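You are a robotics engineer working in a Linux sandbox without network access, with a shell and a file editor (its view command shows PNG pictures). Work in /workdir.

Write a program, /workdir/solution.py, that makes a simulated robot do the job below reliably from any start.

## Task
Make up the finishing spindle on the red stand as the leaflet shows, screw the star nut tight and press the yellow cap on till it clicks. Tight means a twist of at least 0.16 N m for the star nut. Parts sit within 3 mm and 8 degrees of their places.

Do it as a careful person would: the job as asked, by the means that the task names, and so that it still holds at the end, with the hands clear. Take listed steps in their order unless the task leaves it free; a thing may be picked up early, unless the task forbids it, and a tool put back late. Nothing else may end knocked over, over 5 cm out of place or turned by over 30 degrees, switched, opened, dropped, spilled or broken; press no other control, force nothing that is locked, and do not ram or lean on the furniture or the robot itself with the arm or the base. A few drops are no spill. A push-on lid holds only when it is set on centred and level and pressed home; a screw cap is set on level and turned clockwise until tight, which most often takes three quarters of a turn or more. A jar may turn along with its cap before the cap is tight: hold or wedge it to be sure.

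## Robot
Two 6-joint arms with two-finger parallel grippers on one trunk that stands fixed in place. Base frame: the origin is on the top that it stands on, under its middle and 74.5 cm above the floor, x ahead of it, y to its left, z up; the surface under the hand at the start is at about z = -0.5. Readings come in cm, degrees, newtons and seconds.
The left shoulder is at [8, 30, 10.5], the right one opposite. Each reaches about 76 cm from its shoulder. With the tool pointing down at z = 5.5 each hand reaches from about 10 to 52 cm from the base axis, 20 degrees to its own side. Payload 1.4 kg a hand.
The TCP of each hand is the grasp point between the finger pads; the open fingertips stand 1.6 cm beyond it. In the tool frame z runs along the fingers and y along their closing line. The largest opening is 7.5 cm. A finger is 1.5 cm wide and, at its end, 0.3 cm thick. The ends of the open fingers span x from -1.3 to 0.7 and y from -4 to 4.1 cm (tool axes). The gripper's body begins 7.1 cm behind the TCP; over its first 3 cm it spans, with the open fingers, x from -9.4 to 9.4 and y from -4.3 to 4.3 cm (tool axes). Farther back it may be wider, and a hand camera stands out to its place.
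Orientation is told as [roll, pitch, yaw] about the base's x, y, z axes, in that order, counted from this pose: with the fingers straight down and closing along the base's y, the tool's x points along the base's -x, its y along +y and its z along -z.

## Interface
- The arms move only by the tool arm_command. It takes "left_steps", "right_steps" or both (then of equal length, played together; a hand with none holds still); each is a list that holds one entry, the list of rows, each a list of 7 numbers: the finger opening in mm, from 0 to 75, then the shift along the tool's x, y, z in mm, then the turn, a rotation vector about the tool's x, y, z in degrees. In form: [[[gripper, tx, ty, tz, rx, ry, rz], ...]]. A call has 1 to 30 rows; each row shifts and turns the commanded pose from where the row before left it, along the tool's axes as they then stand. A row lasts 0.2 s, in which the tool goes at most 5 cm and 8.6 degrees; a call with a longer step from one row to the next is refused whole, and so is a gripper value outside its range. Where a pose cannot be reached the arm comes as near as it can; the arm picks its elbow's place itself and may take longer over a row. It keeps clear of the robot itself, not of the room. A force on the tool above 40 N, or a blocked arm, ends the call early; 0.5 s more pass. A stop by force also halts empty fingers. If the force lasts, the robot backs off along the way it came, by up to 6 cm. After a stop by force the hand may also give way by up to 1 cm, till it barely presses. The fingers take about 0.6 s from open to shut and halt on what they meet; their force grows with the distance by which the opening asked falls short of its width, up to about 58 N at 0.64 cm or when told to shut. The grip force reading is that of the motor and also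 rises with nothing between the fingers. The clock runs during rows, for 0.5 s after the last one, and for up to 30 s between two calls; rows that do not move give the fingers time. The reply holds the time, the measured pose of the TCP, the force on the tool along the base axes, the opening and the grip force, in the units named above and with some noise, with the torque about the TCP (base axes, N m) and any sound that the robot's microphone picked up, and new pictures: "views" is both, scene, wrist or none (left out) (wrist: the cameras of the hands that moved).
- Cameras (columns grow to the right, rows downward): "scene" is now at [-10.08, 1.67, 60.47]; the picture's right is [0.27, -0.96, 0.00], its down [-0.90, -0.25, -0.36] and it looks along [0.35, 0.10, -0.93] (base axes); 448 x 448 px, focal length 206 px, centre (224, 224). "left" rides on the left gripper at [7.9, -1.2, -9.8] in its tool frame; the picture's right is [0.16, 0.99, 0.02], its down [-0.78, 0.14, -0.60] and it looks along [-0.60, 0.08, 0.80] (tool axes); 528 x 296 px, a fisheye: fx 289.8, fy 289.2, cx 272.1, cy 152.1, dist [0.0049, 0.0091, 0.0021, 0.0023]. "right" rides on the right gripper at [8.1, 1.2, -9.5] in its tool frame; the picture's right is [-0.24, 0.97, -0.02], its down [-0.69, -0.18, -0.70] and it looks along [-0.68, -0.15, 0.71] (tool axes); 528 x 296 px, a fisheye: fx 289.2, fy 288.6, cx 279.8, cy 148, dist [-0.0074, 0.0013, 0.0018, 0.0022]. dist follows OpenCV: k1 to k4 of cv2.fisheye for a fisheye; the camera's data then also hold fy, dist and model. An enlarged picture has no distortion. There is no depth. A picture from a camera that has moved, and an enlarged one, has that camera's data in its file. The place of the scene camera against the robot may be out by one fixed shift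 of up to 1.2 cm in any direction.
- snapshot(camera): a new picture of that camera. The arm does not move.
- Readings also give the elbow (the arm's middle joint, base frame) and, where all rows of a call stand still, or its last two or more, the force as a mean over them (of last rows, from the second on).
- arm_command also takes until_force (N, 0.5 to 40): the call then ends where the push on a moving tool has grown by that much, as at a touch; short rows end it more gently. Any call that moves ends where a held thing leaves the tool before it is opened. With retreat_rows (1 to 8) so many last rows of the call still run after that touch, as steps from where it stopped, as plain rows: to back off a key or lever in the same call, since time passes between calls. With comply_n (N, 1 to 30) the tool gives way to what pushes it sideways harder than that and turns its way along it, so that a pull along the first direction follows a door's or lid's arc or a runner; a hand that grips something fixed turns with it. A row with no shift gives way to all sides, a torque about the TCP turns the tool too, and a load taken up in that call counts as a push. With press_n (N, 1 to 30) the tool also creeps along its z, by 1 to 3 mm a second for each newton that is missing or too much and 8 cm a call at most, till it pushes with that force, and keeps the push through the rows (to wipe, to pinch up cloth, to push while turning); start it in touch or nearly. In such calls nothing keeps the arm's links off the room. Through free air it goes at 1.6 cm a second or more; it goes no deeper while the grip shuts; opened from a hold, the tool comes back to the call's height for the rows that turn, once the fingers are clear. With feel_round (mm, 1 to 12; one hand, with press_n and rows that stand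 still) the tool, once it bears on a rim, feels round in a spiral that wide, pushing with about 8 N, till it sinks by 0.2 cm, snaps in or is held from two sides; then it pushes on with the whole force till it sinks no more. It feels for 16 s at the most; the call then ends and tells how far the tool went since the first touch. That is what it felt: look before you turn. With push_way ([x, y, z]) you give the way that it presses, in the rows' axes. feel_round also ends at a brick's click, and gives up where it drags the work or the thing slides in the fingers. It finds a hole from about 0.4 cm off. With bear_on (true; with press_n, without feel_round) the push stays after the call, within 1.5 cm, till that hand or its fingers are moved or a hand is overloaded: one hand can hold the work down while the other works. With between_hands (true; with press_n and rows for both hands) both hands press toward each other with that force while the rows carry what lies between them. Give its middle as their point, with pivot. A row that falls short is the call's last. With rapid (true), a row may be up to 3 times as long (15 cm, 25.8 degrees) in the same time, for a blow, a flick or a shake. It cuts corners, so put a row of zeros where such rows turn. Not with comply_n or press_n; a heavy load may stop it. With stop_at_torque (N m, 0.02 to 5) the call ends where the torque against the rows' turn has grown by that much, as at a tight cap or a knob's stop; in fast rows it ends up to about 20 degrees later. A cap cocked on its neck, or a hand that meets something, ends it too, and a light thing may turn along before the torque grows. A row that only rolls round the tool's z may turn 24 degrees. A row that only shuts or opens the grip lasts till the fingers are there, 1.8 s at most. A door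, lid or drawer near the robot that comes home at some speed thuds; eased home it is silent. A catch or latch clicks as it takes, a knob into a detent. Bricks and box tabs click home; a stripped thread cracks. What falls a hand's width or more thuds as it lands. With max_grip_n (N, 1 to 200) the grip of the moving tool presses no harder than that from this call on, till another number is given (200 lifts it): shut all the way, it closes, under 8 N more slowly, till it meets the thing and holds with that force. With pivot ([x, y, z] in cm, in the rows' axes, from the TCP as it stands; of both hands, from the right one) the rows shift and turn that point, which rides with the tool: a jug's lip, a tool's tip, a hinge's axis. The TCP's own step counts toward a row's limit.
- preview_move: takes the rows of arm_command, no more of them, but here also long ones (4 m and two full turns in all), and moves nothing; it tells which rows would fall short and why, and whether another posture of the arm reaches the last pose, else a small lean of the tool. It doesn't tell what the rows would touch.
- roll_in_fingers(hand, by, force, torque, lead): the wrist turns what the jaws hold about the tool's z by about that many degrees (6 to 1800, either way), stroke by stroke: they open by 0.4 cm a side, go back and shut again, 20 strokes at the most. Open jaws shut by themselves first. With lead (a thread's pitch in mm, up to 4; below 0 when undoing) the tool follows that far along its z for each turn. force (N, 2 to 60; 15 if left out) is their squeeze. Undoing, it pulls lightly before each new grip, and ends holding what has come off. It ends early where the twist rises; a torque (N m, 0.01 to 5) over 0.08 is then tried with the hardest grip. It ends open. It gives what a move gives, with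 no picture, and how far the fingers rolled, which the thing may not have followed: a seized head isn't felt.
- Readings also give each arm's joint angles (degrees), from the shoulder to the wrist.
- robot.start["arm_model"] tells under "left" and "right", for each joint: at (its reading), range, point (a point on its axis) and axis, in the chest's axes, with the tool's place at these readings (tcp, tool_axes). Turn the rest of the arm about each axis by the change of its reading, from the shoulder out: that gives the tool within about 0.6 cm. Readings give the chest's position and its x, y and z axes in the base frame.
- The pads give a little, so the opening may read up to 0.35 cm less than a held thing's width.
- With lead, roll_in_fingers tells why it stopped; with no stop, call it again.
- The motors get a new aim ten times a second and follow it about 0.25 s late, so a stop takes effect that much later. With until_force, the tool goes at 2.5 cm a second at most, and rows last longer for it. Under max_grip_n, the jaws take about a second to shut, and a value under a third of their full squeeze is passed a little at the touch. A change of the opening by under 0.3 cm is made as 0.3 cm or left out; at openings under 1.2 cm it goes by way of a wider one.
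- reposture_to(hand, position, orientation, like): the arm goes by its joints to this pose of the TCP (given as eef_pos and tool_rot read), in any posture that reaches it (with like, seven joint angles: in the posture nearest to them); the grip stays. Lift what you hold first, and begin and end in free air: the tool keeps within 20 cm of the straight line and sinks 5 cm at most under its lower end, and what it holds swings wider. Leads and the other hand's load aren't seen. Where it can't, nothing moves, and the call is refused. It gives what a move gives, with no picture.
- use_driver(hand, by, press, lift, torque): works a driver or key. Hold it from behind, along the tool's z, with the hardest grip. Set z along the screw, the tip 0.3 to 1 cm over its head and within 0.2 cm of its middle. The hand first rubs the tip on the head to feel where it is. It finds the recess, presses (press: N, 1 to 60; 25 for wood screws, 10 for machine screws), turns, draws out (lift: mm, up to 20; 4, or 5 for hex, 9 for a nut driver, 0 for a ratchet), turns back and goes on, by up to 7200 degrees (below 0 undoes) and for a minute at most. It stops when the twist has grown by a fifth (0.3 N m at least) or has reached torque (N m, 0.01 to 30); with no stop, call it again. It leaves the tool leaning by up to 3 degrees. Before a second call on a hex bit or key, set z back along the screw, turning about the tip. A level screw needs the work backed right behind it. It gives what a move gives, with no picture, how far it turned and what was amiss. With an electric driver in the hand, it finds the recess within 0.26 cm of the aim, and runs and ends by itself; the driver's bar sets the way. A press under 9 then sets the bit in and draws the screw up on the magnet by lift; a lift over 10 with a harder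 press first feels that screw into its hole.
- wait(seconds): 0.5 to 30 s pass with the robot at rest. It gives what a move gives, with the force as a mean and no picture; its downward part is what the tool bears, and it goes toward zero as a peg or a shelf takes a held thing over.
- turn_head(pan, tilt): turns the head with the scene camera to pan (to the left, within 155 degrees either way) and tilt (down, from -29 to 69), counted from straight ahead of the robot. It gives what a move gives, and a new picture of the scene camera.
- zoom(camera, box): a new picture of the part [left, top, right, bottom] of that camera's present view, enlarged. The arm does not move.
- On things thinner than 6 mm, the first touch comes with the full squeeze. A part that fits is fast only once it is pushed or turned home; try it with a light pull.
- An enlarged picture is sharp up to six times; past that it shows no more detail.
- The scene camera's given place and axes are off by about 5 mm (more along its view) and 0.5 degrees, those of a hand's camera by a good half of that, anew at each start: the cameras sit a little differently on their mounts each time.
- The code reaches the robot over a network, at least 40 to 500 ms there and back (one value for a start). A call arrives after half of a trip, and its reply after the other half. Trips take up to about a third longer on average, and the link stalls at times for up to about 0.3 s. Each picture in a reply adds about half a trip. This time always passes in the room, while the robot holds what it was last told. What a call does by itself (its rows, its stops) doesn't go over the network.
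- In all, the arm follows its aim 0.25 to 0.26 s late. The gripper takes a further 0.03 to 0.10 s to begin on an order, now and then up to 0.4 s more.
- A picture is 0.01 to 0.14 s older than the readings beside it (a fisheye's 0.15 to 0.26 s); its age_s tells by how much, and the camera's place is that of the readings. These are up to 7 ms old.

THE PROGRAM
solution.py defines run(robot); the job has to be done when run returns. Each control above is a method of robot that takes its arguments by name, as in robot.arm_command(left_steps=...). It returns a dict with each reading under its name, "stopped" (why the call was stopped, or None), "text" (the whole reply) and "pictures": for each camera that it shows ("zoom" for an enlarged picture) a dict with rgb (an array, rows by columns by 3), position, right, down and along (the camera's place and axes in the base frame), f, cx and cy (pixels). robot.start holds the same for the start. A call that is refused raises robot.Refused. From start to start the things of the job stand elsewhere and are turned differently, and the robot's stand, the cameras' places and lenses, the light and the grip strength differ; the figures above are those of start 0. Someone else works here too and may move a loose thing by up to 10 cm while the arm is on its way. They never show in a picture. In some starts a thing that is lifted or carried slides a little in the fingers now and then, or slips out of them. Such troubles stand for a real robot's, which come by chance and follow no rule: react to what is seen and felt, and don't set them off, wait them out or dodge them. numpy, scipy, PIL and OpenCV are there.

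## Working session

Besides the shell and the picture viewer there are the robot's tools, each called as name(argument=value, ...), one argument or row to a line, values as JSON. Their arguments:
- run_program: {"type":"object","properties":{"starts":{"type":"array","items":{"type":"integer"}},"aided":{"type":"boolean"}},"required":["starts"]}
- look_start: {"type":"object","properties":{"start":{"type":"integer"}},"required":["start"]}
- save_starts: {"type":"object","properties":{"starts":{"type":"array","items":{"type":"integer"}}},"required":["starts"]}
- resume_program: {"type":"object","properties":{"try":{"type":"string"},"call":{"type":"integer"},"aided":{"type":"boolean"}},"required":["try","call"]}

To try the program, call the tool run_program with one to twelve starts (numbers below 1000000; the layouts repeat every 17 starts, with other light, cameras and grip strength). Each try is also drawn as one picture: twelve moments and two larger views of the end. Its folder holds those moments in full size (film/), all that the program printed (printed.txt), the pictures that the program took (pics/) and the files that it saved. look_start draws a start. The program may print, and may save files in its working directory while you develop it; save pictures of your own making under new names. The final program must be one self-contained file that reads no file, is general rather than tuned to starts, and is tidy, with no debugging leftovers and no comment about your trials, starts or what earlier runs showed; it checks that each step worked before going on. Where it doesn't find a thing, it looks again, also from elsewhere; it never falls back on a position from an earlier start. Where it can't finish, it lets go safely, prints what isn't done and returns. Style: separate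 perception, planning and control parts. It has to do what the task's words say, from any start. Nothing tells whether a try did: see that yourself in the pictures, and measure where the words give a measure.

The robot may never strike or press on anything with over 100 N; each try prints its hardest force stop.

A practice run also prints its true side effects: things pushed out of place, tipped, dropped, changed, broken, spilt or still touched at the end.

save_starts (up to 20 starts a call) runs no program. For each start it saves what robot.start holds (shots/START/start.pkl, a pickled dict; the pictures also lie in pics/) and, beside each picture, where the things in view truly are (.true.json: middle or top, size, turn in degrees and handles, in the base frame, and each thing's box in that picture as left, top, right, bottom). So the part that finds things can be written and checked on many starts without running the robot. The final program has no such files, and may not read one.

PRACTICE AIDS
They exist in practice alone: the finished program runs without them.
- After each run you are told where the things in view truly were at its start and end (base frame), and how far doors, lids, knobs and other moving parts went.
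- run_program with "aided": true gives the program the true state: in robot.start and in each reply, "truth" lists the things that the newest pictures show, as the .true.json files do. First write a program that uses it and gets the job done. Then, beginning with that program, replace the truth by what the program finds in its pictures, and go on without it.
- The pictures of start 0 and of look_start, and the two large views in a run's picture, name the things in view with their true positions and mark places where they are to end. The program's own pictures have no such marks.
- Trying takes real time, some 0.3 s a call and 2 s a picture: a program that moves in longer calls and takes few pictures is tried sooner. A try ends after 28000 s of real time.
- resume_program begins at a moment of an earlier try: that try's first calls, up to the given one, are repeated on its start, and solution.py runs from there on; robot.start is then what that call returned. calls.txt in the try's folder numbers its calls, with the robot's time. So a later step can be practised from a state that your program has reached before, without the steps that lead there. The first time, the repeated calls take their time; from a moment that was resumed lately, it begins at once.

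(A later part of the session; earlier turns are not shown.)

```bash
cd /workdir && cat dev/g_planning.py
```

```text
# ======================================================================================
# Planning
# ======================================================================================

OPEN = 7.5
FINGERTIP = np.array([0.55, 0.0, 1.58])
CAMERA_BALL = np.array([8.8, 1.3, -10.8, 1.9])
HOVER = 2.0
THREADED = -6.0
LEEWAYS = [(1.5, 0), (0.7, 8)]


@dataclass
class Grasp:
    """The tool's pose in a frame at the part's underside: z along the bore, x the way the fingers lean.

    Twist is the bearing, in that frame, of a corner of the part's hexagon.
    """

    kind: Kind
    scale: float
    tool: Pose
    twist: float = 0.0

    @classmethod
    def leaning(cls, kind, scale, tilt):
        R, way = hand_axes(0, tilt), np.array([np.clip(tilt / 10, -1, 1), 1, 1])
        return cls(kind, scale, Pose(way * kind.fingertip * scale - R @ (way * FINGERTIP), R))

    @classmethod
    def seen(cls, kind, sighting, tool):
        z = sighting.pose.axis
        x = unit(np.cross(tool.R[:, 1], z))
        frame = Pose(sighting.pose.p, np.column_stack([x, np.cross(z, x), z])).inverse()
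        return cls(kind, sighting.scale, frame @ tool, (frame @ sighting.pose).yaw * (kind is NUT))

    @property
    def tilt(self):
        return float(np.degrees(np.arctan2(self.tool.axis[0], -self.tool.axis[2])))

    @property
    def width(self):
        return 2 * self.kind.grip_radius * self.scale

    @property
    def opening(self):
        return min(self.width + 1.8, OPEN)

    def at(self, place, azimuth, pivot=0.0):
        """The tool's pose with the part upright at a place, the hand leant over by pivot about the pads."""
        pads = (self.kind.fingertip[2] + self.kind.height) / 2 * self.scale * UP
        return Pose(place, turn(2, azimuth)) @ self.tool.turned([0, -pivot, 0], pads)

    def on(self, pose, azimuth):
        """The tool's pose for a part that need not be upright."""
        return self.at(pose.p, azimuth).turned(np.degrees(np.cross(UP, pose.axis)), pose.p)

    def righted(self):
        """For a toppled part, the grasp with the hand leant the other way: upright enough to settle on its underside."""
        kind, tilt = self.kind.upright, 46 if self.tilt < 0 else -30
        R, lean = hand_axes(0, tilt), np.radians(90 - abs(tilt - self.tilt))
        middle = self.tool.inverse()(self.kind.height / 2 * self.scale * UP)
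        height = kind.height / 2 * np.cos(lean) + kind.radius * np.sin(lean)
        return Grasp(kind, self.scale, Pose(height * self.scale * UP - R @ middle, R))

    def part(self, tool):
        return Sighting(self.kind.shape, tool @ self.tool.inverse() @ Pose(np.zeros(3), turn(2, self.twist)), self.scale)

    def balls(self):
        radius, height = self.kind.radius * self.scale, self.kind.height * self.scale
        size = min(1.1, height / 2)
        rim = self.tool.inverse()(lifted(polygon(radius - size, 14), size))
        return np.column_stack([rim, np.full(len(rim), size)])


class Mounting(NamedTuple):
    """How a part goes down the shaft: the hand's azimuth, its pivot about the pads, and the gap at which it lets go."""

    cost: float
    azimuth: float
    pivot: float
    gap: float


def hand_balls(opening, fingertips=True):
    """Balls (x, y, z, radius) that stand for the hand without its camera, in the tool frame."""
    half = opening / 2
    side = [(x, half + y, z, r) for x, y, z, r in [(0, 0.7, -2.5, 0.7), (-2.5, 0.5, -1.2, 0.5), (-0.5, 1.1, -4.7, 1.1),
                                                   (-4.5, 1.1, -3.8, 1.1), (-8, 1.1, -5.5, 1.1)]]
    side += [(0, half + 0.2, 0.9, 0.7)] * fingertips + [(-4.4, 6.3 - half, -6.5, 0.8)]
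    side += [(x, y, -7.1, 1.3) for x in (-8.3, -6.4, -4.5, -2.6, -0.7) for y in (0.8, 3.1)]
    middle = [(-8.2, 0, -9.4, 1.5), (-4.4, 0, -11, 2.9), (-4.4, 0, -14, 2.9),
              (1, 0, -11.8, 0.8), (3, 0, -11.6, 1.0), (5.5, 0, -11.3, 1.2)]
    return np.array(side + [(x, -y, z, r) for x, y, z, r in side] + middle)


def arm_balls(hand, q, in_hand):
    """Centres and radii of the balls of one arm at many joint angles: first its links, then what is in_hand."""
    shoulder, elbow, knuckle, wrist, tcp, R = ARMS[hand].chain(q)
    in_hand = np.vstack([in_hand, CAMERA_BALL * [1, -ARMS[hand].side, 1, 1]])
    links = [shoulder + share * (elbow - shoulder) for share in (0, 0.2, 0.4, 0.6, 0.8)]
    links += [elbow + share * (knuckle - elbow) for share in (0, 0.25, 0.5, 0.75, 1)] + [wrist]
    radii = [5.0, 4.0, 3.8, 3.8, 4.0, 5.5, 7.0, 6.0, 4.5, 4.5, 4.0]
    centres = np.concatenate([np.stack(links, -2), tcp[..., None, :] + in_hand[:, :3] @ R.swapaxes(-1, -2)], -2)
    return centres, np.concatenate([radii, in_hand[:, 3]])


def rod_distance(points, a, b):
    share = np.clip(((points - a) * (b - a)).sum(-1) / ((b - a) ** 2).sum(-1), 0, 1)
    return np.linalg.norm(points - a - share[..., None] * (b - a), axis=-1)


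def box_distance(points, low, high):
    beyond = np.maximum(np.asarray(low) - points, points - high)
    return np.linalg.norm(np.maximum(beyond, 0), axis=-1) + np.minimum(beyond.max(-1), 0)


def post_distance(points, top, radius):
    out, over = np.linalg.norm(points[..., :2] - top[:2], axis=-1) - radius, points[..., 2] - top[2]
    return np.hypot(np.maximum(out, 0), np.maximum(over, 0)) + np.minimum(np.maximum(out, over), 0)


class Planner:
    """Plans for one arm, among the known things and beside the other arm at its joint angles."""

    MAST = np.array([[3.4, 0.0, 0.0], [-19.0, 0.0, 61.0]])
    OWN_ROOM = (-3, -0.5, 1.3, 4, 100), (-2, 0.4, 0.7, 2.5, 100)
    STATIONS = [(16, 30, 42), (26, 31, 46), (38, 32, 52), (26, 14, 20), (38, 14, 25)]

    def __init__(self, world, hand, other_joints=None, target=None):
        self.world, self.hand, self.kin, self.target = world, hand, ARMS[hand], target
        self.other = None
        if other_joints is not None:
            self.other = ARMS[HANDS[hand == "left"]].chain(other_joints)

    def room(self, q, in_hand):
        """The clearance of the arm at each of many joint angles.

        The robot itself keeps clear of its own body, so a doubtful clearance from that counts as tight, not as none.
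        """
        world, scale = self.world, self.world.scale
        centres, radii = arm_balls(self.hand, q, in_hand)
        hand = centres[..., 11:, :]
        body = [rod_distance(hand, centres[..., :1, :], centres[..., 5:6, :]) - 3.9]
        body += [box_distance(hand - kin.base, [-2.3, -9.8, -5], [2.3, 9.8, 5.6]) for kin in ARMS.values()]
        body += [post_distance(hand, kin.base + 12 * UP, 4) for kin in ARMS.values()]
        own = (np.min(body, 0) - np.maximum(radii[11:], 1.9)).min(-1)
        centres, radii = centres[..., 3:, :], radii[3:]
        mast = np.minimum(rod_distance(centres, *self.MAST) - 1.7, post_distance(centres, 5.2 * UP, 4.5))
        own = np.interp(np.minimum(own, (mast - np.maximum(radii, 1.9)).min(-1)), *self.OWN_ROOM)
        gaps = [centres[..., 2] - world.table,
                post_distance(centres, world.tip, 0.5), post_distance(centres, world.tip - 3.5 * UP, 1.0),
                box_distance(world.stand.inverse()(centres) / scale, [-6.6, -6.6, 0], [6.6, 6.6, 1.8]) * scale,
                post_distance(centres, world.seat, max([4.0] + [kind.radius for kind in world.stack]) * scale)]
        for part in world.loose:
            if part is not self.target:
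                gaps.append(post_distance(centres, part.pose.p + part.kind.height * scale * UP, part.kind.radius + 0.3))
        if world.leaflet:
            size = world.leaflet.scale * LEAFLET_SIZE
            gaps.append(box_distance(world.leaflet.pose.inverse()(centres), [-size[0] / 2, 0, -1], size * [0.5, 1, 1]) - 1)
        if self.other:
            shoulder, elbow, _, wrist, tcp, R = self.other
            gaps += [rod_distance(centres, a, b) - radius for a, b, radius in
                     [(shoulder, elbow, 5), (elbow, wrist, 8), (wrist, tcp, 9), (wrist, tcp + R @ [9, 0, -11], 4)]]
        return np.nan_to_num(np.minimum((np.min(gaps, 0) - radii).min(-1), own), nan=-9.0)

    def strain(self, poses, in_hand):
        """How awkward each tool pose is: zero if roomy and well within reach, infinite if impossible."""
        q = self.kin.along(poses)
        room, margin = self.room(q, in_hand), self.kin.margin(q)
        cost = 2 * np.maximum(2.5 - room, 0) ** 2 + 40 * np.maximum(0.7 - room, 0) + (np.maximum(18 - margin, 0) / 4) ** 2
        cost += (np.maximum(55 - q[:, 2], 0) / 12) ** 2 + (q[:, 4] / 30) ** 2 + (q[:, 5] / 70) ** 2
        return np.where((room > 0.4) & (margin > 3), cost, np.inf)

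    def azimuths(self, place, step=10):
        return bearing(place - self.kin.base) + np.arange(-120, 121, step)

    def station(self, swing, radius, height, tilt):
        return Pose(self.kin.base + radius * heading(swing) + height * UP, hand_axes(swing, tilt))

    def route(self, start, goal, in_hand, berth=1.5):
        """Joint angles to pass through from start to goal, giving all things a berth where there is room; or None."""
        if not np.isfinite(goal).all():
            return None
        vias = []
        for q in (start, goal):
            end = self.kin.pose(q)
            vias += [end.shifted(shift) for shift in (5 * UP, 12 * UP, -6 * end.axis, 5 * heading(q[0]) + 2 * UP)]
            vias += [self.station(q[0], *where) for where in self.STATIONS]
        nodes = self.kin.along(vias)
        nodes = np.vstack([start, goal, nodes[(self.kin.margin(nodes) > 5) & (self.room(nodes, in_hand) > 0.5)]])
        limits = np.minimum(self.room(nodes, in_hand) - 0.3, 0.5)
        limits[1] = max(limits[1], -0.3)
        costs = np.zeros((len(nodes),) * 2)
        for i, j in itertools.combinations(range(len(nodes)), 2):
            length = np.linalg.norm((nodes[j] - nodes[i]) * [1, 1, 1, 0.5, 0.5, 0.3]) + 5
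            room = self.room(np.linspace(nodes[i], nodes[j], int(length / 2) + 1), in_hand)
            if room.min() > min(limits[i], limits[j]):
                costs[i, j] = length + (4 * np.maximum(berth + 1.5 - room, 0) ** 2 + 100 * np.maximum(berth - room, 0)).sum()
            if (i, j) == (0, 1) and room.min() > berth + 1 and costs[i, j] < length + 60:
                return [goal]
        before = shortest_path(costs, directed=False, indices=1, return_predecessors=True)[1]
        way, node = [], 0
        while before[node] >= 0:
            node = before[node]
            way.append(nodes[node])
        return way or None

    def shaft_poses(self, grasp, mounting):
        """The tool's poses over the tip, with the part threaded, leant over there, and where it lets go."""
        _, azimuth, pivot, gap = mounting
        end = self.world.seat + gap * UP
        threaded = np.maximum(self.world.tip + THREADED * UP, end)
        return [grasp.at(self.world.tip + HOVER * UP, azimuth), grasp.at(threaded, azimuth),
                grasp.at(threaded, azimuth, pivot), grasp.at(end, azimuth, pivot)]

    def lowerings(self, grasp, azimuth):
        """Ways to take a part down the shaft from one side.

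        The hand's plate stops at the spindle's tip, so for a low seat the hand first leans over about its pads.
        """
        world, balls = self.world, hand_balls(grasp.opening, fingertips=False)
        threaded = max(world.tip[2] + THREADED - world.seat[2], 0.5)
        entry = self.strain(self.shaft_poses(grasp, Mounting(0, azimuth, 0, threaded))[:2], balls).max()
        if entry == np.inf or grasp.kind in (NUT, CAP):
            return [Mounting(entry, azimuth, 0.0, threaded * (grasp.kind is not CAP))]
        gaps, options = np.append(np.arange(0.5, min(threaded, 8.1), 0.75), threaded), []
        for pivot in [0.0] + [tilt - grasp.tilt for tilt in (50, 56, 62, 66) if grasp.tilt < tilt and threaded > 3]:
            strains = self.strain([grasp.at(world.seat + gap * UP, azimuth, pivot) for gap in gaps], balls)
            costs = entry + np.maximum.accumulate(strains[::-1])[::-1] / 2 + pivot / 15
            costs += np.where(gaps < 8.1, 0.5 * gaps ** 2, np.inf)
            options.append(Mounting(costs.min(), azimuth, pivot, gaps[costs.argmin()]))
        return options

    def mountings(self, grasp):
        """Ways to put a held part on the spindle, best first."""
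        azimuths = self.azimuths(self.world.tip, 15)[3:-3]
        if grasp.kind in WHEELS:
            middle = azimuths.mean()
            azimuths = middle + wrap(self.world.stand.yaw - grasp.twist - middle, 60) + np.array([-60, 0, 60])
        return sorted(mounting for azimuth in azimuths for mounting in self.lowerings(grasp, azimuth))

    def grasp_cost(self, grasp):
        return ((grasp.tilt - grasp.kind.tilt) / 8) ** 2 + self.mountings(grasp)[0].cost

    def best_grasp(self, kind):
        """The cost and the grasp for mounting a part that can be taken in any way."""
        grasps = [Grasp.leaning(kind, self.world.scale, tilt) for tilt in range(26, 51, 4)]
        return min(((self.grasp_cost(grasp), grasp) for grasp in grasps), key=itemgetter(0))

    def regrip(self, kind, place):
        """How to take hold of a part on the spindle: (cost, grasp, azimuth). A nut needs room for a sixth of a turn."""
        azimuths, options = self.azimuths(place), []
        if kind in WHEELS:
            azimuths = azimuths[::6] + wrap(self.world.stand.yaw - azimuths[0], 60)
        for tilt in range(22, 67, 4):
            grasp = Grasp.leaning(kind, self.world.scale, tilt)
            balls = hand_balls(grasp.opening, fingertips=False)
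            stations = [(self.world.tip + HOVER * UP, 0), (place, 0)] + [(place, -32), (place, 32)] * (kind is NUT)
            costs = sum(self.strain([grasp.at(at, a + swerve) for a in azimuths], balls) for at, swerve in stations)
            options.append((costs.min() + ((tilt - kind.tilt) / 8) ** 2, grasp, azimuths[costs.argmin()]))
        return min(options, key=itemgetter(0))

    def table_costs(self, grasp, pose, azimuths):
        balls, tools = hand_balls(grasp.opening, fingertips=False), [(grasp.on(pose, a), heading(a)) for a in azimuths]
        *low, over, behind = (self.strain([tool.shifted(z * UP - back * ahead) for tool, ahead in tools], balls)
                              for z, back in [(0, 0), (3, 0), (6.5, 0), (6.5, 5)])
        return np.max([*low, np.minimum(over, behind + 2)], 0)

    def rightings(self, part):
        """Ways to take a toppled part with the hand leant far over. The cap's top has to be the end that then rises."""
        options = []
        for tilt, about in itertools.product((-26, -18, -10, 26, 34, 42), (0, 180)):
            grasp, azimuth = Grasp.leaning(part.kind, self.world.scale, tilt), part.pose.yaw + about
            swing = grasp.righted().tilt - tilt
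            cost = self.table_costs(grasp, part.pose, [azimuth])[0] + (90 - abs(swing)) / 3
            if cost < np.inf and (part.role is not CAP or swing * heading(about)[0] > 60):
                options.append((cost, grasp, azimuth))
        return options

    def picks(self, part, to_mount=True):
        """Ways to take a part off the table, to mount it or just to move it: (cost, grasp, azimuth)."""
        if part.kind in TOPPLED:
            return [] if to_mount else self.rightings(part)
        azimuths, options = self.azimuths(part.pose.p), []
        if part.kind.period:
            azimuths = azimuths[::6] + wrap(part.pose.yaw - azimuths[0], 60)
        repeats = sum((hand == self.hand) * (np.abs(azimuths - azimuth) < 25) for hand, azimuth in part.approaches)
        for tilt in range(10 if to_mount else -26, 58, 4):
            grasp = Grasp.leaning(part.kind, self.world.scale, tilt)
            costs = self.table_costs(grasp, part.pose, azimuths) + 4 * repeats
            if not to_mount:
                costs += ((tilt - 20) / 16) ** 2
            elif costs.min() < np.inf:
                costs += self.grasp_cost(grasp)
            options += [(costs[i], grasp, azimuths[i]) for i in costs.argsort()[:5] if costs[i] < np.inf]
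        return options

    def setting_down(self, grasp, place):
        """The cost and the hand's azimuth for putting a held part on the table."""
        azimuths = self.azimuths(place)
        costs = self.table_costs(grasp, Pose(place), azimuths)
        return costs.min(), azimuths[costs.argmin()]

    def viewpoints(self, poses, lens, points, in_hand, grasp=None):
        """Those of some tool poses that can be had, first the one from which the hand's camera sees the points best."""
        costs = self.strain(poses, in_hand) + np.arange(len(poses)) / len(poses)
        for i, pose in enumerate(poses):
            view = lens.seen_from(pose @ lens.pose)
            pixels = view.project(points)
            border = np.minimum(pixels, view.size - pixels).min(1)
            costs[i] += (np.maximum(30 - border, 0) ** 2).mean() / 30
            costs[i] += 60 * np.mean([self.world.hides(point, view.pose.p) for point in points])
            if grasp:
                held = grasp.part(pose).pose.inverse()
                costs[i] += 60 * np.mean(~grasp.kind.shape.visible(held(points), held(view.pose.p)))
        return [poses[i] for i in costs.argsort() if costs[i] < np.inf]
```

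```bash
cd /workdir && cat dev/a_geometry.py dev/h_control.py
```

```text
import copy
import itertools
from contextlib import contextmanager, suppress
from dataclasses import dataclass, field, replace
from operator import itemgetter
from typing import NamedTuple

import cv2
import numpy as np
from scipy import ndimage
from scipy.sparse.csgraph import shortest_path
from scipy.spatial import ConvexHull
from scipy.spatial.transform import Rotation

# ======================================================================================
# Geometry (cm and degrees, base frame)
# ======================================================================================

UP = np.array([0.0, 0.0, 1.0])
TOOL_DOWN = np.diag([-1.0, 1.0, -1.0])
HANDS = ("left", "right")


def unit(v):
    return v / np.maximum(np.linalg.norm(v, axis=-1, keepdims=True), 1e-12)


def wrap(angle, period=360.0):
    return (angle + period / 2) % period - period / 2


def turn(axis, degrees):
    """Rotation matrices about the x (0), y (1) or z (2) axis."""
    a = np.radians(np.asarray(degrees, float))
    i, j = (axis + 1) % 3, (axis + 2) % 3
    m = np.zeros(a.shape + (3, 3))
    m[..., axis, axis] = 1
    m[..., i, i] = m[..., j, j] = np.cos(a)
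    m[..., j, i] = np.sin(a)
    m[..., i, j] = -np.sin(a)
    return m


def from_rotvec(degrees):
    return cv2.Rodrigues(np.radians(np.asarray(degrees, float)))[0]


def to_rotvec(matrix):
    return Rotation.from_matrix(matrix).as_rotvec(degrees=True)


def bearing(v):
    return np.degrees(np.arctan2(v[..., 1], v[..., 0]))


def heading(degrees):
    a = np.radians(np.asarray(degrees, float))
    return np.stack([np.cos(a), np.sin(a), np.zeros_like(a)], -1)


@dataclass
class Pose:
    p: np.ndarray
    R: np.ndarray = field(default_factory=lambda: np.eye(3))

    def __call__(self, points):
        return np.asarray(points) @ self.R.T + self.p

    def __matmul__(self, other):
        return Pose(self(other.p), self.R @ other.R)

    def inverse(self):
        return Pose(-self.R.T @ self.p, self.R.T)

    def shifted(self, shift):
        return Pose(self.p + shift, self.R)

    def turned(self, rotvec, about):
        R = from_rotvec(rotvec)
        return Pose(about + R @ (self.p - about), R @ self.R)

    def upright(self):
        return Pose(self.p, turn(2, self.yaw))

    def towards(self, other, share):
        R = self.R @ from_rotvec(share * to_rotvec(self.R.T @ other.R))
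        return Pose(self.p + share * (other.p - self.p), R)

    def steps_to(self, other, length, angle):
        count = 1 + int(max(np.linalg.norm(other.p - self.p) / length,
                            np.linalg.norm(to_rotvec(self.R.T @ other.R)) / angle))
        return [self.towards(other, (i + 1) / count) for i in range(count)]

    @property
    def yaw(self):
        return float(bearing(self.R[:, 0]))

    @property
    def axis(self):
        return self.R[:, 2]

    @property
    def lean(self):
        return float(np.degrees(np.arctan2(np.hypot(*self.axis[:2]), self.axis[2])))


class Kinematics:
    """One arm in closed form. Joints: swing, shoulder, elbow, wrist pitch, wrist yaw, roll."""

    SHOULDER_OUT, SHOULDER_UP = 2.0, 10.5
    UPPER, FORE, FORE_KINK, WRIST = 26.4, 25.224, 13.76, 7.4
    TCP_FROM_WRIST = np.array([4.4, 0.0, 16.63])

    def __init__(self, hand):
        self.side = 1 if hand == "left" else -1
        self.base = np.array([6.0, 30.0 * self.side, 0.0])
        swing = (-173, 148) if hand == "left" else (-148, 173)
        self.low = np.array([swing[0], -88, 18, -88, -88, -118.0])
        self.high = np.array([swing[1], 118, 175, 88, 88, 118.0])

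    def joints(self, p, R):
        """Joint angles for tool poses; NaN where the wrist is out of reach."""
        wrist = p - R @ self.TCP_FROM_WRIST - self.base
        swing = bearing(wrist)
        m = turn(2, -swing) @ R
        pitch = np.arctan2(m[..., 0, 2], m[..., 2, 2])
        yaw = np.degrees(np.arcsin(np.clip(-m[..., 1, 2], -1, 1)))
        roll = np.degrees(np.arctan2(m[..., 1, 0], m[..., 1, 1]))
        out = np.hypot(wrist[..., 0], wrist[..., 1]) - self.SHOULDER_OUT - self.WRIST * np.sin(pitch)
        up = wrist[..., 2] - self.SHOULDER_UP - self.WRIST * np.cos(pitch)
        cosine = (out ** 2 + up ** 2 - self.UPPER ** 2 - self.FORE ** 2) / (2 * self.UPPER * self.FORE)
        bend = np.arccos(np.where(np.abs(cosine) <= 1, cosine, np.nan))
        shoulder = np.degrees(
            np.arctan2(out, up) - np.arctan2(self.FORE * np.sin(bend), self.UPPER + self.FORE * np.cos(bend)))
        elbow = np.degrees(bend) + self.FORE_KINK
        return np.stack([swing, shoulder, elbow, wrap(np.degrees(pitch) - shoulder - elbow), yaw, roll], -1)

    def along(self, poses):
        return self.joints(np.array([pose.p for pose in poses]), np.array([pose.R for pose in poses]))

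    def margin(self, q):
        """Degrees left to the nearest joint limit."""
        return np.nan_to_num(np.minimum(q - self.low, self.high - q).min(-1), nan=-90.0)

    def chain(self, q):
        """Shoulder, elbow, wrist pitch joint, wrist centre, TCP and the tool's axes."""
        out = heading(q[..., 0])

        def link(degrees):
            a = np.radians(degrees)[..., None]
            return out * np.sin(a) + UP * np.cos(a)

        pitch = q[..., 1] + q[..., 2] + q[..., 3]
        shoulder = self.base + self.SHOULDER_OUT * out + self.SHOULDER_UP * UP
        elbow = shoulder + self.UPPER * link(q[..., 1])
        knuckle = elbow + self.FORE * link(q[..., 1] + q[..., 2] - self.FORE_KINK)
        wrist = knuckle + self.WRIST * link(pitch)
        R = turn(2, q[..., 0]) @ turn(1, pitch) @ turn(0, q[..., 4]) @ turn(2, q[..., 5])
        return shoulder, elbow, knuckle, wrist, wrist + R @ self.TCP_FROM_WRIST, R

    def pose(self, q):
        return Pose(*self.chain(q)[4:])

    def torques(self, q, point, force, moment=(0.0, 0.0, 0.0)):
        """Joint torques (N m) with which the hand exerts a force at a point, and a moment."""
        shoulder, elbow, knuckle, wrist, _, R = self.chain(q)
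        across = heading(q[0] + 90)
        axes = np.array([UP, across, across, across, unit(np.cross(across, R[:, 2])), R[:, 2]])
        levers = (point - np.array([self.base, shoulder, elbow, knuckle, wrist, wrist])) / 100
        return (axes * (np.cross(levers, force) + moment)).sum(1)


ARMS = {hand: Kinematics(hand) for hand in HANDS}


def hand_axes(azimuth, tilt):
    """Tool axes with a level closing line and the fingers leaning by tilt towards azimuth."""
    return turn(2, azimuth) @ turn(1, -np.asarray(tilt, float)) @ TOOL_DOWN


class View:
    """A picture with its camera."""

    def __init__(self, picture):
        self.rgb = picture["rgb"]
        axes = np.column_stack([picture["right"], picture["down"], picture["along"]])
        u, _, vt = np.linalg.svd(axes)
        self.pose = Pose(np.array(picture["position"], float), u @ vt)
        self.f = np.array([picture["f"], picture.get("fy", picture["f"])], float)
        self.centre = np.array([picture["cx"], picture["cy"]], float) - 0.5
        self.dist = picture["dist"] if picture.get("model") == "fisheye" else None
        self.size = np.array(self.rgb.shape[1::-1])

    def seen_from(self, pose):
        view = copy.copy(self)
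        view.pose = pose
        return view

    def halved(self):
        view = copy.copy(self)
        view.size, view.f, view.centre = self.size // 2, self.f / 2, (self.centre - 0.5) / 2
        view.rgb = cv2.resize(self.rgb, tuple(view.size), interpolation=cv2.INTER_AREA)
        return view

    def _bent(self, angle):
        return angle * (1 + sum(k * angle ** (2 * i + 2) for i, k in enumerate(self.dist)))

    def project(self, points):
        c = (np.asarray(points, float) - self.pose.p) @ self.pose.R
        if self.dist is None:
            return c[..., :2] / np.maximum(c[..., 2:], 1e-3) * self.f + self.centre
        angle = np.arctan2(np.linalg.norm(c[..., :2], axis=-1, keepdims=True), c[..., 2:])
        return unit(c[..., :2]) * self._bent(angle) * self.f + self.centre

    def rays(self, pixels):
        m = (np.asarray(pixels, float) - self.centre) / self.f
        if self.dist is None:
            return unit(np.concatenate([m, np.ones_like(m[..., :1])], -1)) @ self.pose.R.T
        angle = bent = np.linalg.norm(m, axis=-1, keepdims=True)
        for _ in range(5):
            angle = angle + bent - self._bent(angle)
        return np.concatenate([unit(m) * np.sin(angle), np.cos(angle)], -1) @ self.pose.R.T

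    def on_level(self, pixels, z):
        rays = self.rays(pixels)
        return self.pose.p + rays * (z - self.pose.p[2]) / np.minimum(rays[..., 2:], -1e-3)

    def shows(self, pixels, border=0):
        return np.all((pixels >= border) & (pixels <= self.size - 1 - border), axis=-1)

    def pixels_per_cm(self, point):
        return self.f[0] / max((point - self.pose.p) @ self.pose.axis, 1e-3)



# ======================================================================================
# Control
# ======================================================================================


class Trouble(Exception):
    """A step did not work."""


class Link:
    """The robot, with its newest readings and what it has heard."""

    def __init__(self, robot):
        self.robot, self.readings, self.sounds = robot, robot.start, []

    def call(self, control, **arguments):
        try:
            reply = getattr(self.robot, control)(**arguments)
        except self.robot.Refused as refusal:
            raise Trouble(f"{control} was refused: {refusal}") from refusal
        if "left_eef_pos" in reply:
            self.readings = reply
            self.sounds += [line for line in reply["text"].splitlines() if line.startswith("heard")]
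        return reply

    def heard_click(self):
        return any(word in sound for sound in self.sounds for word in ("snap", "click"))

    def zoom(self, camera, view, pixel, half):
        half = int(np.clip(half, 37, view.size.min() / 2 - 1))
        u, v = np.clip(pixel, half, view.size - 1 - half).astype(int).tolist()
        return View(self.call("zoom", camera=camera, box=[u - half, v - half, u + half, v + half])["pictures"]["zoom"])


class Head:
    """The scene camera. Its views are placed as the calibration has it, once there is one."""

    TILT = 62

    def __init__(self, link):
        self.link, self.calibration, self.pan, self.whole = link, None, None, None

    def placed(self, view):
        return view.seen_from(view.pose.shifted(self.calibration.scene_shift())) if self.calibration else view

    def face(self, pan):
        if pan != self.pan:
            self.whole = View(self.link.call("turn_head", pan=float(pan), tilt=self.TILT)["pictures"]["scene"])
            self.pan = pan
        return self.placed(self.whole)

    def look(self, points, margin, pan=0):
        """An enlarged picture of some points with a margin (cm) around them."""
        view, middle = self.face(pan), np.mean(points, 0)
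        pixels = view.project(points)
        low, high = pixels.min(0), pixels.max(0)
        half = (high - low).max() / 2 + margin * view.pixels_per_cm(middle)
        return self.placed(self.link.zoom("scene", view, (low + high) / 2, half))


class Arm:
    """One arm. Friction makes each joint stop short of its order, so orders lead by the lag last seen that way."""

    FRICTION = np.array([0.5, 1.0, 1.1, 1.3, 0.9, 0.7])
    BACKLASH = np.array([0.16, 0.04, 0.03, 0.1, 0.18, 0.1])
    STIFFNESS = np.radians([80, 80, 80, 10, 10, 10])
    NOTICED = np.array([0.06, 0.06, 0.06, 0.15, 0.15, 0.4])

    def __init__(self, link, hand, calibration):
        self.link, self.hand, self.kin, self.calibration = link, hand, ARMS[hand], calibration
        self.goal = self.order = self.motors()
        self.side = np.zeros(6)
        self.lags = np.array([-self.FRICTION, self.FRICTION])
        self.opening, self.grasp, self.bumps = OPEN, None, 0
        view = View(link.robot.start["pictures"][hand])
        self.mount = self.kin.pose(self.order).inverse() @ view.pose
        fingers = sight_fingers(view.seen_from(self.mount), self.reading("grip_width"))
        self.lens = view.seen_from(self.mount.shifted(-fingers.pose.p))

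    def reading(self, name):
        return self.link.readings[f"{self.hand}_{name}"]

    def motors(self):
        R = Rotation.from_euler("xyz", self.reading("tool_rot"), degrees=True).as_matrix() @ TOOL_DOWN
        return self.kin.joints(np.array(self.reading("eef_pos")), R)

    def true(self, q):
        return q + self.calibration.joint_error(self.hand, q)

    def slack(self):
        return self.BACKLASH * self.side

    @property
    def joints(self):
        return self.true(self.motors() - self.slack())

    @property
    def pose(self):
        return self.kin.pose(self.joints)

    @property
    def aim(self):
        return self.kin.pose(self.true(self.goal))

    @property
    def miss(self):
        return self.pose.p - self.aim.p

    @property
    def holding(self):
        return bool(self.grasp) and self.reading("grip_width") > 0.7 * self.grasp.width

    def balls(self):
        balls = hand_balls(self.reading("grip_width"))
        return np.vstack([balls, self.grasp.balls()]) if self.grasp else balls

    def lead(self):
        return self.slack() + self.lags[0] + (self.lags[1] - self.lags[0]) * (self.side + 1) / 2

    def rows(self, orders, length=4.8, angle=8.3):
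        rows, last = [], self.kin.pose(self.order)
        for order in orders:
            for pose in last.steps_to(self.kin.pose(order), length, angle):
                step, last = last.inverse() @ pose, pose
                rows.append([10.0 * float(self.opening), *(10 * step.p).tolist(), *to_rotvec(step.R).tolist()])
        return rows

    def send(self, orders, **options):
        orders = np.clip(orders, self.kin.low, self.kin.high)
        rows, self.order = self.rows(orders), orders[-1]
        for first in range(0, len(rows), 30):
            reply = self.link.call("arm_command", **{f"{self.hand}_steps": [rows[first:first + 30]]}, **options)
            if reply["stopped"] or "out of reach" in reply["text"]:
                self.bumps += "blocked" in (reply["stopped"] or "")
                self.rest()
                raise Trouble(f"the {self.hand} arm did not finish a move: {reply['stopped'] or 'out of reach'}")

    def rest(self):
        """Order the arm to just where it is; returns whether the robot took that, as it won't close to its body."""
        self.goal, self.side = self.motors(), np.zeros(6)
        self.order = np.clip(self.goal, self.kin.low, self.kin.high)
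        pose = self.kin.pose(self.order)
        try:
            self.link.call("reposture_to", hand=self.hand, position=pose.p.tolist(), like=list(self.reading("joint angles")),
                           orientation=Rotation.from_matrix(pose.R @ TOOL_DOWN).as_euler("xyz", degrees=True).tolist())
        except Trouble:
            return False
        self.goal = self.motors()
        return True

    def can_follow(self, path):
        """Whether the robot's own checks let the arm pass through these true joint angles."""
        if not np.isfinite(path).all():
            return False
        rows = self.rows(path - self.calibration.joint_error(self.hand, path), 1e3, 1e3)
        try:
            return "short" not in self.link.call("preview_move", **{f"{self.hand}_steps": [rows]})["text"]
        except Trouble:
            return False

    def follow(self, path, free=True, extra=0.0, **options):
        """Pass through true joint angles, a row for each. A move that ends in free air renews the lags."""
        if not np.isfinite(path).all():
            raise Trouble(f"a pose is beyond the {self.hand} arm's reach")
        orders = []
        for q in path - self.calibration.joint_error(self.hand, path):
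            self.side, self.goal = np.clip(self.side + 12 * (q - self.goal), -1, 1), q
            orders.append(q + self.lead() + extra)
        self.send(orders + orders[-1:] * 2, **options)
        if free:
            self.renew_lags()

    def renew_lags(self):
        lag = np.clip(self.order - self.motors(), -3.5 * self.FRICTION, 3.5 * self.FRICTION)
        self.lags = np.where([self.side == -1, self.side == 1], lag, self.lags)

    def move(self, target, speed=1.5, **options):
        self.follow(self.kin.along(self.aim.steps_to(target, speed, 3 * speed)), **options)

    def swing(self, way):
        path = [self.true(self.goal)]
        for q in way:
            shares = np.linspace(0, 1, int(np.abs((q - path[-1]) / [4, 3, 4, 5, 5, 6]).max()) + 4)[1:, None]
            path += list(path[-1] + (q - path[-1]) * (shares - np.sin(2 * np.pi * shares) / 10))
        self.follow(np.array(path))
        if np.linalg.norm(self.miss) > 3.5:
            raise Trouble(f"the {self.hand} arm did not get where it was sent")

    def settle(self, tolerance):
        for _ in range(8):
            error = self.goal + self.slack() - self.motors()
            if np.linalg.norm(self.miss * [1, 1, 0.5]) < tolerance and np.abs(error).max() < 1:
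                return
            self.side = np.where(np.abs(error) > self.NOTICED, np.sign(error), self.side)
            self.send([self.goal + self.lead()] * 2)
            self.renew_lags()

    def press(self, point, force):
        """Bear down on a point with about this force."""
        q = self.true(self.goal)
        self.follow(q[None], free=False, extra=self.kin.torques(q, point, -force * UP) / self.STIFFNESS)

    def grip(self, opening, force=200):
        """Open or shut the fingers; returns the opening that they got to."""
        self.opening = opening
        with suppress(Trouble):
            self.send([self.order], max_grip_n=force)
        return self.reading("grip_width")

    def look(self, point, size):
        """An enlarged picture, about size across, of the surroundings of a point."""
        view = self.lens.seen_from(self.pose @ self.lens.pose)
        half = view.f[0] * np.arctan2(size / 2, np.linalg.norm(point - view.pose.p))
        return self.link.zoom(self.hand, view, view.project(point), half).seen_from(view.pose)

    def learn(self, sighting, landmark, spread):
        """Calibrate by a sighting just made; it is returned as it lies after that."""
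        seen, eye, world = self.pose.inverse() @ sighting.pose, self.lens.pose.p, self.calibration.world
        self.calibration.learn(self.hand, self.motors() - self.slack(), eye, seen, landmark, spread)
        seen = Pose(eye + (seen.p - eye) * world.scale / sighting.scale, seen.R)
        return replace(sighting, pose=self.pose @ seen, scale=world.scale)
```

```bash
cd /workdir && cat dev/b_fitting.py
```

```text
# ======================================================================================
# Perception: shapes and how they are fitted to the edges in a picture
# ======================================================================================


def polygon(radius, corners, start=0.0, at=(0.0, 0.0)):
    return radius * heading(start + np.arange(corners) * 360.0 / corners)[:, :2] + at


def lifted(points, z):
    return np.column_stack([points, np.full(len(points), float(z))])


def hidden_by(planes, points, eye):
    """Which lines of sight from points to eye pass through a convex solid."""
    depth = points @ planes[:, :3].T + planes[:, 3] + 0.01
    slope = (eye - points) @ planes[:, :3].T
    cross = -depth / np.where(np.abs(slope) < 1e-9, 1e-9, slope)
    enter = np.where(slope < 0, cross, 0).max(1)
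    leave = np.where(slope >= 0, cross, 1).min(1)
    return np.maximum(enter, 0) < np.minimum(leave, 1)


class Shape:
    """Convex solids about an upright axis, and the edges that a camera can see on them."""

    def __init__(self):
        self.solids, self.sides, self.edges = [], [], []

    def line(self, a, b, count):
        share = (np.arange(count)[:, None] + 0.5) / count
        self.edges.append(np.hstack([a + share * (b - a), np.tile((b - a) / count, (count, 1))]))
        return self

    def loop(self, corners, z, count):
        corners = lifted(corners, z)
        for a, b in zip(corners, np.roll(corners, -1, 0)):
            self.line(a, b, count)
        return self

    def circle(self, radius, z, count, at=(0.0, 0.0), arc=(0.0, 360.0)):
        step = (arc[1] - arc[0]) / count
        angles = arc[0] + (np.arange(count) + 0.5) * step
        self.edges.append(np.hstack([radius * heading(angles) + [*at, z],
                                     radius * np.radians(step) * heading(angles + 90)]))
        return self

    def block(self, lower, z0, upper, z1, count=0):
        lower, upper = lifted(lower, z0), lifted(upper, z1)
        self.solids.append(np.unique(ConvexHull(np.vstack([lower, upper])).equations.round(6), axis=0))
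        for a, b in zip(lower, upper) if count else ():
            self.line(a, b, count)
        return self

    def barrel(self, r0, z0, r1, z1, count=0, at=(0.0, 0.0)):
        if count:
            self.sides.append((np.array([*at, 0.0]), r0, z0, r1, z1, count))
        return self.block(polygon(r0, 24, at=at), z0, polygon(r1, 24, at=at), z1)

    def add(self, other, z):
        self.solids += [planes - np.outer(planes[:, 2], [0, 0, 0, z]) for planes in other.solids]
        self.sides += [(at, r0, z0 + z, r1, z1 + z, count) for at, r0, z0, r1, z1, count in other.sides]
        self.edges += [edges + [0, 0, z, 0, 0, 0] for edges in other.edges]
        return self

    def all_edges(self, eye):
        edges = list(self.edges)
        for at, r0, z0, r1, z1, count in self.sides:
            sight = eye - at
            cosine = (r0 + (r1 - r0) * (sight[2] - z0) / (z1 - z0)) / max(np.hypot(*sight[:2]), 1e-6)
            share = (np.arange(count)[:, None] + 0.5) / count
            for sign in (-1, 1):
                out = heading(bearing(sight) + sign * np.degrees(np.arccos(np.clip(cosine, -1, 1))))
                a, b = at + r0 * out + z0 * UP, at + r1 * out + z1 * UP
                along = (b - a) / count * (abs(cosine) < 1)
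                edges.append(np.hstack([a + share * (b - a), np.tile(along, (count, 1))]))
        return np.vstack(edges)

    def visible(self, points, eye):
        seen = np.ones(len(points), bool)
        for planes in self.solids:
            seen[seen] = ~hidden_by(planes, points[seen], eye)
        return seen

    def outline(self, eye):
        """Points on the visible edges, and the stretch of edge that each stands for."""
        edges = self.all_edges(eye)
        edges = edges[self.visible(edges[:, :3], eye)]
        return edges[:, :3], edges[:, 3:]


class LyingShape:
    """A round shape on its side, with its top towards x. An end that is seen edge-on counts as a single line."""

    def __init__(self, shape, radius, height):
        self.shape, self.frame = shape, Pose(np.array([-height / 2, 0, radius]), turn(1, 90))

    def outline(self, eye):
        eye = self.frame.inverse()(eye)
        points, along = self.shape.outline(eye)
        aside = 0.12 * np.linalg.norm(eye) * UP
        clear = self.shape.visible(points, eye + aside) & self.shape.visible(points, eye - aside)
        return self.frame(points[clear]), along[clear] @ self.frame.R.T


@dataclass
class Sighting:
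    """A shape where a picture shows it. Support is the share of its outline that lies on edges."""

    shape: Shape
    pose: Pose
    scale: float
    support: float = 0.0

    def point(self, z):
        return self.pose.p + self.pose.axis * z * self.scale

    def nudged(self, step):
        pose = self.pose.turned(step[3:6], self.pose.p).shifted(step[:3])
        return replace(self, pose=pose, scale=self.scale * (1 + step[6]))


class Edges:
    """The edges in one view."""

    def __init__(self, view, blur=1.0):
        self.view = view
        tone = cv2.GaussianBlur(view.rgb.astype(np.float32), (0, 0), blur)
        level = 32 * (cv2.GaussianBlur(tone, (0, 0), 7) + 25)
        self.gx, self.gy = cv2.Scharr(tone, -1, 1, 0) / level, cv2.Scharr(tone, -1, 0, 1) / level
        xx, yy, xy = (self.gx ** 2).sum(2), (self.gy ** 2).sum(2), (self.gx * self.gy).sum(2)
        self.floor = max(3.5 * np.sqrt(np.percentile(xx + yy, 35)), 0.012 / blur)
        strongest = cv2.dilate(xx + yy, np.ones((2 * int(blur + 0.5) + 1,) * 2, np.uint8))
        self.grain = np.dstack([xx - yy, 2 * xy]) / (0.5 * (xx + yy + strongest) + self.floor ** 2)[..., None]

    def trace(self, sighting, border=2):
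        """The visible outline: points, pixels, normals in the picture and lengths in pixels."""
        view = self.view
        points, along = sighting.shape.outline(sighting.pose.inverse()(view.pose.p) / sighting.scale)
        points, along = sighting.pose(points * sighting.scale), along * sighting.scale @ sighting.pose.R.T
        pixels = view.project(points)
        tangent = view.project(points + along / 2) - view.project(points - along / 2)
        length = np.linalg.norm(tangent, axis=1)
        keep = view.shows(pixels, border) & (length > 1e-3)
        return points[keep], pixels[keep], unit(tangent[keep, ::-1] * [1, -1]), length[keep]

    @staticmethod
    def sample(image, pixels):
        flat = pixels.astype(np.float32).reshape(1, -1, 2)
        values = [cv2.remap(image, flat[:, first:first + 32000], None, cv2.INTER_LINEAR)
                  for first in range(0, flat.shape[1], 32000)]
        return np.concatenate(values, 1).reshape(pixels.shape[:-1] + image.shape[2:])

    @staticmethod
    def doubled(normals):
        return np.column_stack([normals[:, 0] ** 2 - normals[:, 1] ** 2, 2 * normals[:, 0] * normals[:, 1]])

    def rated(self, sighting):
        _, pixels, normals, length = self.trace(sighting)
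        if len(pixels) < 12:
            return replace(sighting, support=0.0)
        agreement = (self.sample(self.grain, pixels) * self.doubled(normals)).sum(1)
        return replace(sighting, support=float(np.average(agreement, weights=np.sqrt(length))))

    def slid(self, sighting, reach, level=False):
        """The sighting moved across the view, by up to reach, to where its outline matches best."""
        points, pixels, normals, length = self.trace(sighting, -60)
        if len(pixels) < 12:
            return replace(sighting, support=0.0)
        middle = points.mean(0)
        span = int(min(reach * self.view.pixels_per_cm(middle), 220)) + 1
        pad = span + 61
        grain = [cv2.copyMakeBorder(self.grain[..., k], pad, pad, pad, pad, cv2.BORDER_CONSTANT) for k in (0, 1)]
        weights = self.doubled(normals) * (np.sqrt(length) / np.sqrt(length).sum())[:, None]
        score = np.zeros((2 * span + 1,) * 2, np.float32)
        for (u, v), weight in zip(np.rint(pixels).astype(int) + pad - span, weights):
            for k in (0, 1):
                cv2.scaleAdd(grain[k][v:v + 2 * span + 1, u:u + 2 * span + 1], weight[k], score, score)
        _, best, _, place = cv2.minMaxLoc(score)
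        pixel = self.view.project(middle) + np.array(place) - span
        if level:
            moved = self.view.on_level(pixel, middle[2])
        else:
            moved = self.view.pose.p + self.view.rays(pixel) * np.linalg.norm(middle - self.view.pose.p)
        return replace(sighting, pose=sighting.pose.shifted(moved - middle), support=best)

    def offsets(self, pixels, normals, reach):
        """How far along each normal the nearest clear edge lies, and how clear it is."""
        steps = np.arange(-reach - 0.5, reach + 0.75, 0.5)
        across = pixels[:, None] + steps[:, None] * normals[:, None]
        tangents = normals[:, None, ::-1] * [1, -1]
        gx, gy = (sum(self.sample(g, across + k * tangents) for k in (-1.5, 0, 1.5)) / 3 for g in (self.gx, self.gy))
        nx, ny = normals[:, None, :1], normals[:, None, 1:]
        rise = np.linalg.norm(gx * nx + gy * ny, axis=2)
        skew = np.linalg.norm(gx * ny - gy * nx, axis=2)[:, 1:-1]
        before, here, after = rise[:, :-2], rise[:, 1:-1], rise[:, 2:]
        clear = here ** 2 / (here ** 2 + self.floor ** 2 + 9 * skew ** 2) * ((here >= before) & (here > after))
        pick = (clear * np.sqrt(here) * np.exp(-(steps[1:-1] / reach) ** 2)).argmax(1)
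        before, here, after, clear = (a[np.arange(len(pick)), pick] for a in (before, here, after, clear))
        fine = 0.25 * (after - before) / np.maximum(2 * here - before - after, 1e-9)
        return steps[1:-1][pick] + np.clip(fine, -0.25, 0.25), clear

    def equations(self, sighting, reach):
        """Weighted linear equations for the step (shift, turn, growth) that puts the outline on the edges."""
        points, pixels, normals, length = self.trace(sighting)
        if len(pixels) < 12:
            return np.zeros((0, 7)), np.zeros(0)
        offset, clear = self.offsets(pixels, normals, reach)
        pull = np.stack([((self.view.project(points + 1e-3 * e) - pixels) * normals).sum(1) / 1e-3
                         for e in np.eye(3)], 1)
        arm = points - sighting.pose.p
        rows = np.column_stack([pull, np.radians(np.cross(arm, pull)), (arm * pull).sum(1)])
        weight = clear * np.sqrt(np.minimum(length / 4, 1) / (1 + (offset / (0.35 * reach)) ** 2)) / 0.6
        return rows * weight[:, None], offset * weight


def refine(sighting, pictures, freedom, reaches=(4, 3, 2, 2, 1.5, 1.5)):
    """Fit a sighting to the edges of some pictures. Freedom: likely error in x, y, z, the turns and the scale."""
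    freedom = np.asarray(freedom, float)
    total = np.zeros(7)
    for reach in reaches:
        rows, offsets = (np.concatenate(a) for a in zip(*(edges.equations(sighting, reach) for edges in pictures)))
        rows = rows * freedom
        step = np.linalg.solve(rows.T @ rows + np.eye(7), rows.T @ offsets - total)
        total += step
        sighting = sighting.nudged(step * freedom)
    return replace(sighting, support=float(np.mean([edges.rated(sighting).support for edges in pictures])))


def best_of(sightings):
    return max(sightings, key=lambda sighting: sighting.support)


def search(view, guesses, reach, freedom, level=False, doubt=lambda found: 0):
    """Slide every guess over a half-size picture, then fit the most promising ones at full size."""
    coarse, fine = Edges(view.halved()), Edges(view)
    rough = sorted((coarse.slid(guess, reach, level) for guess in guesses), key=lambda found: doubt(found) - found.support)
    return best_of([refine(refine(found, [coarse], freedom, (5, 4, 3, 2)), [fine], freedom)
                    for found in rough[:4 + len(rough) // 8]])


def variations(guess, view, depths=(0,), nods=(0,), leans=(0,), spins=(0,)):
    """A guess nearer and farther, tipped towards the camera and sideways, and spun about its axis."""
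    ray = unit(guess.pose.p - view.pose.p)
    across = unit(np.cross(ray, guess.pose.axis))
    ahead = np.cross(guess.pose.axis, across)
    return [guess.nudged([*(depth * ray), *(nod * across + lean * ahead + spin * guess.pose.axis), 0])
            for depth, nod, lean, spin in itertools.product(depths, nods, leans, spins)]
```

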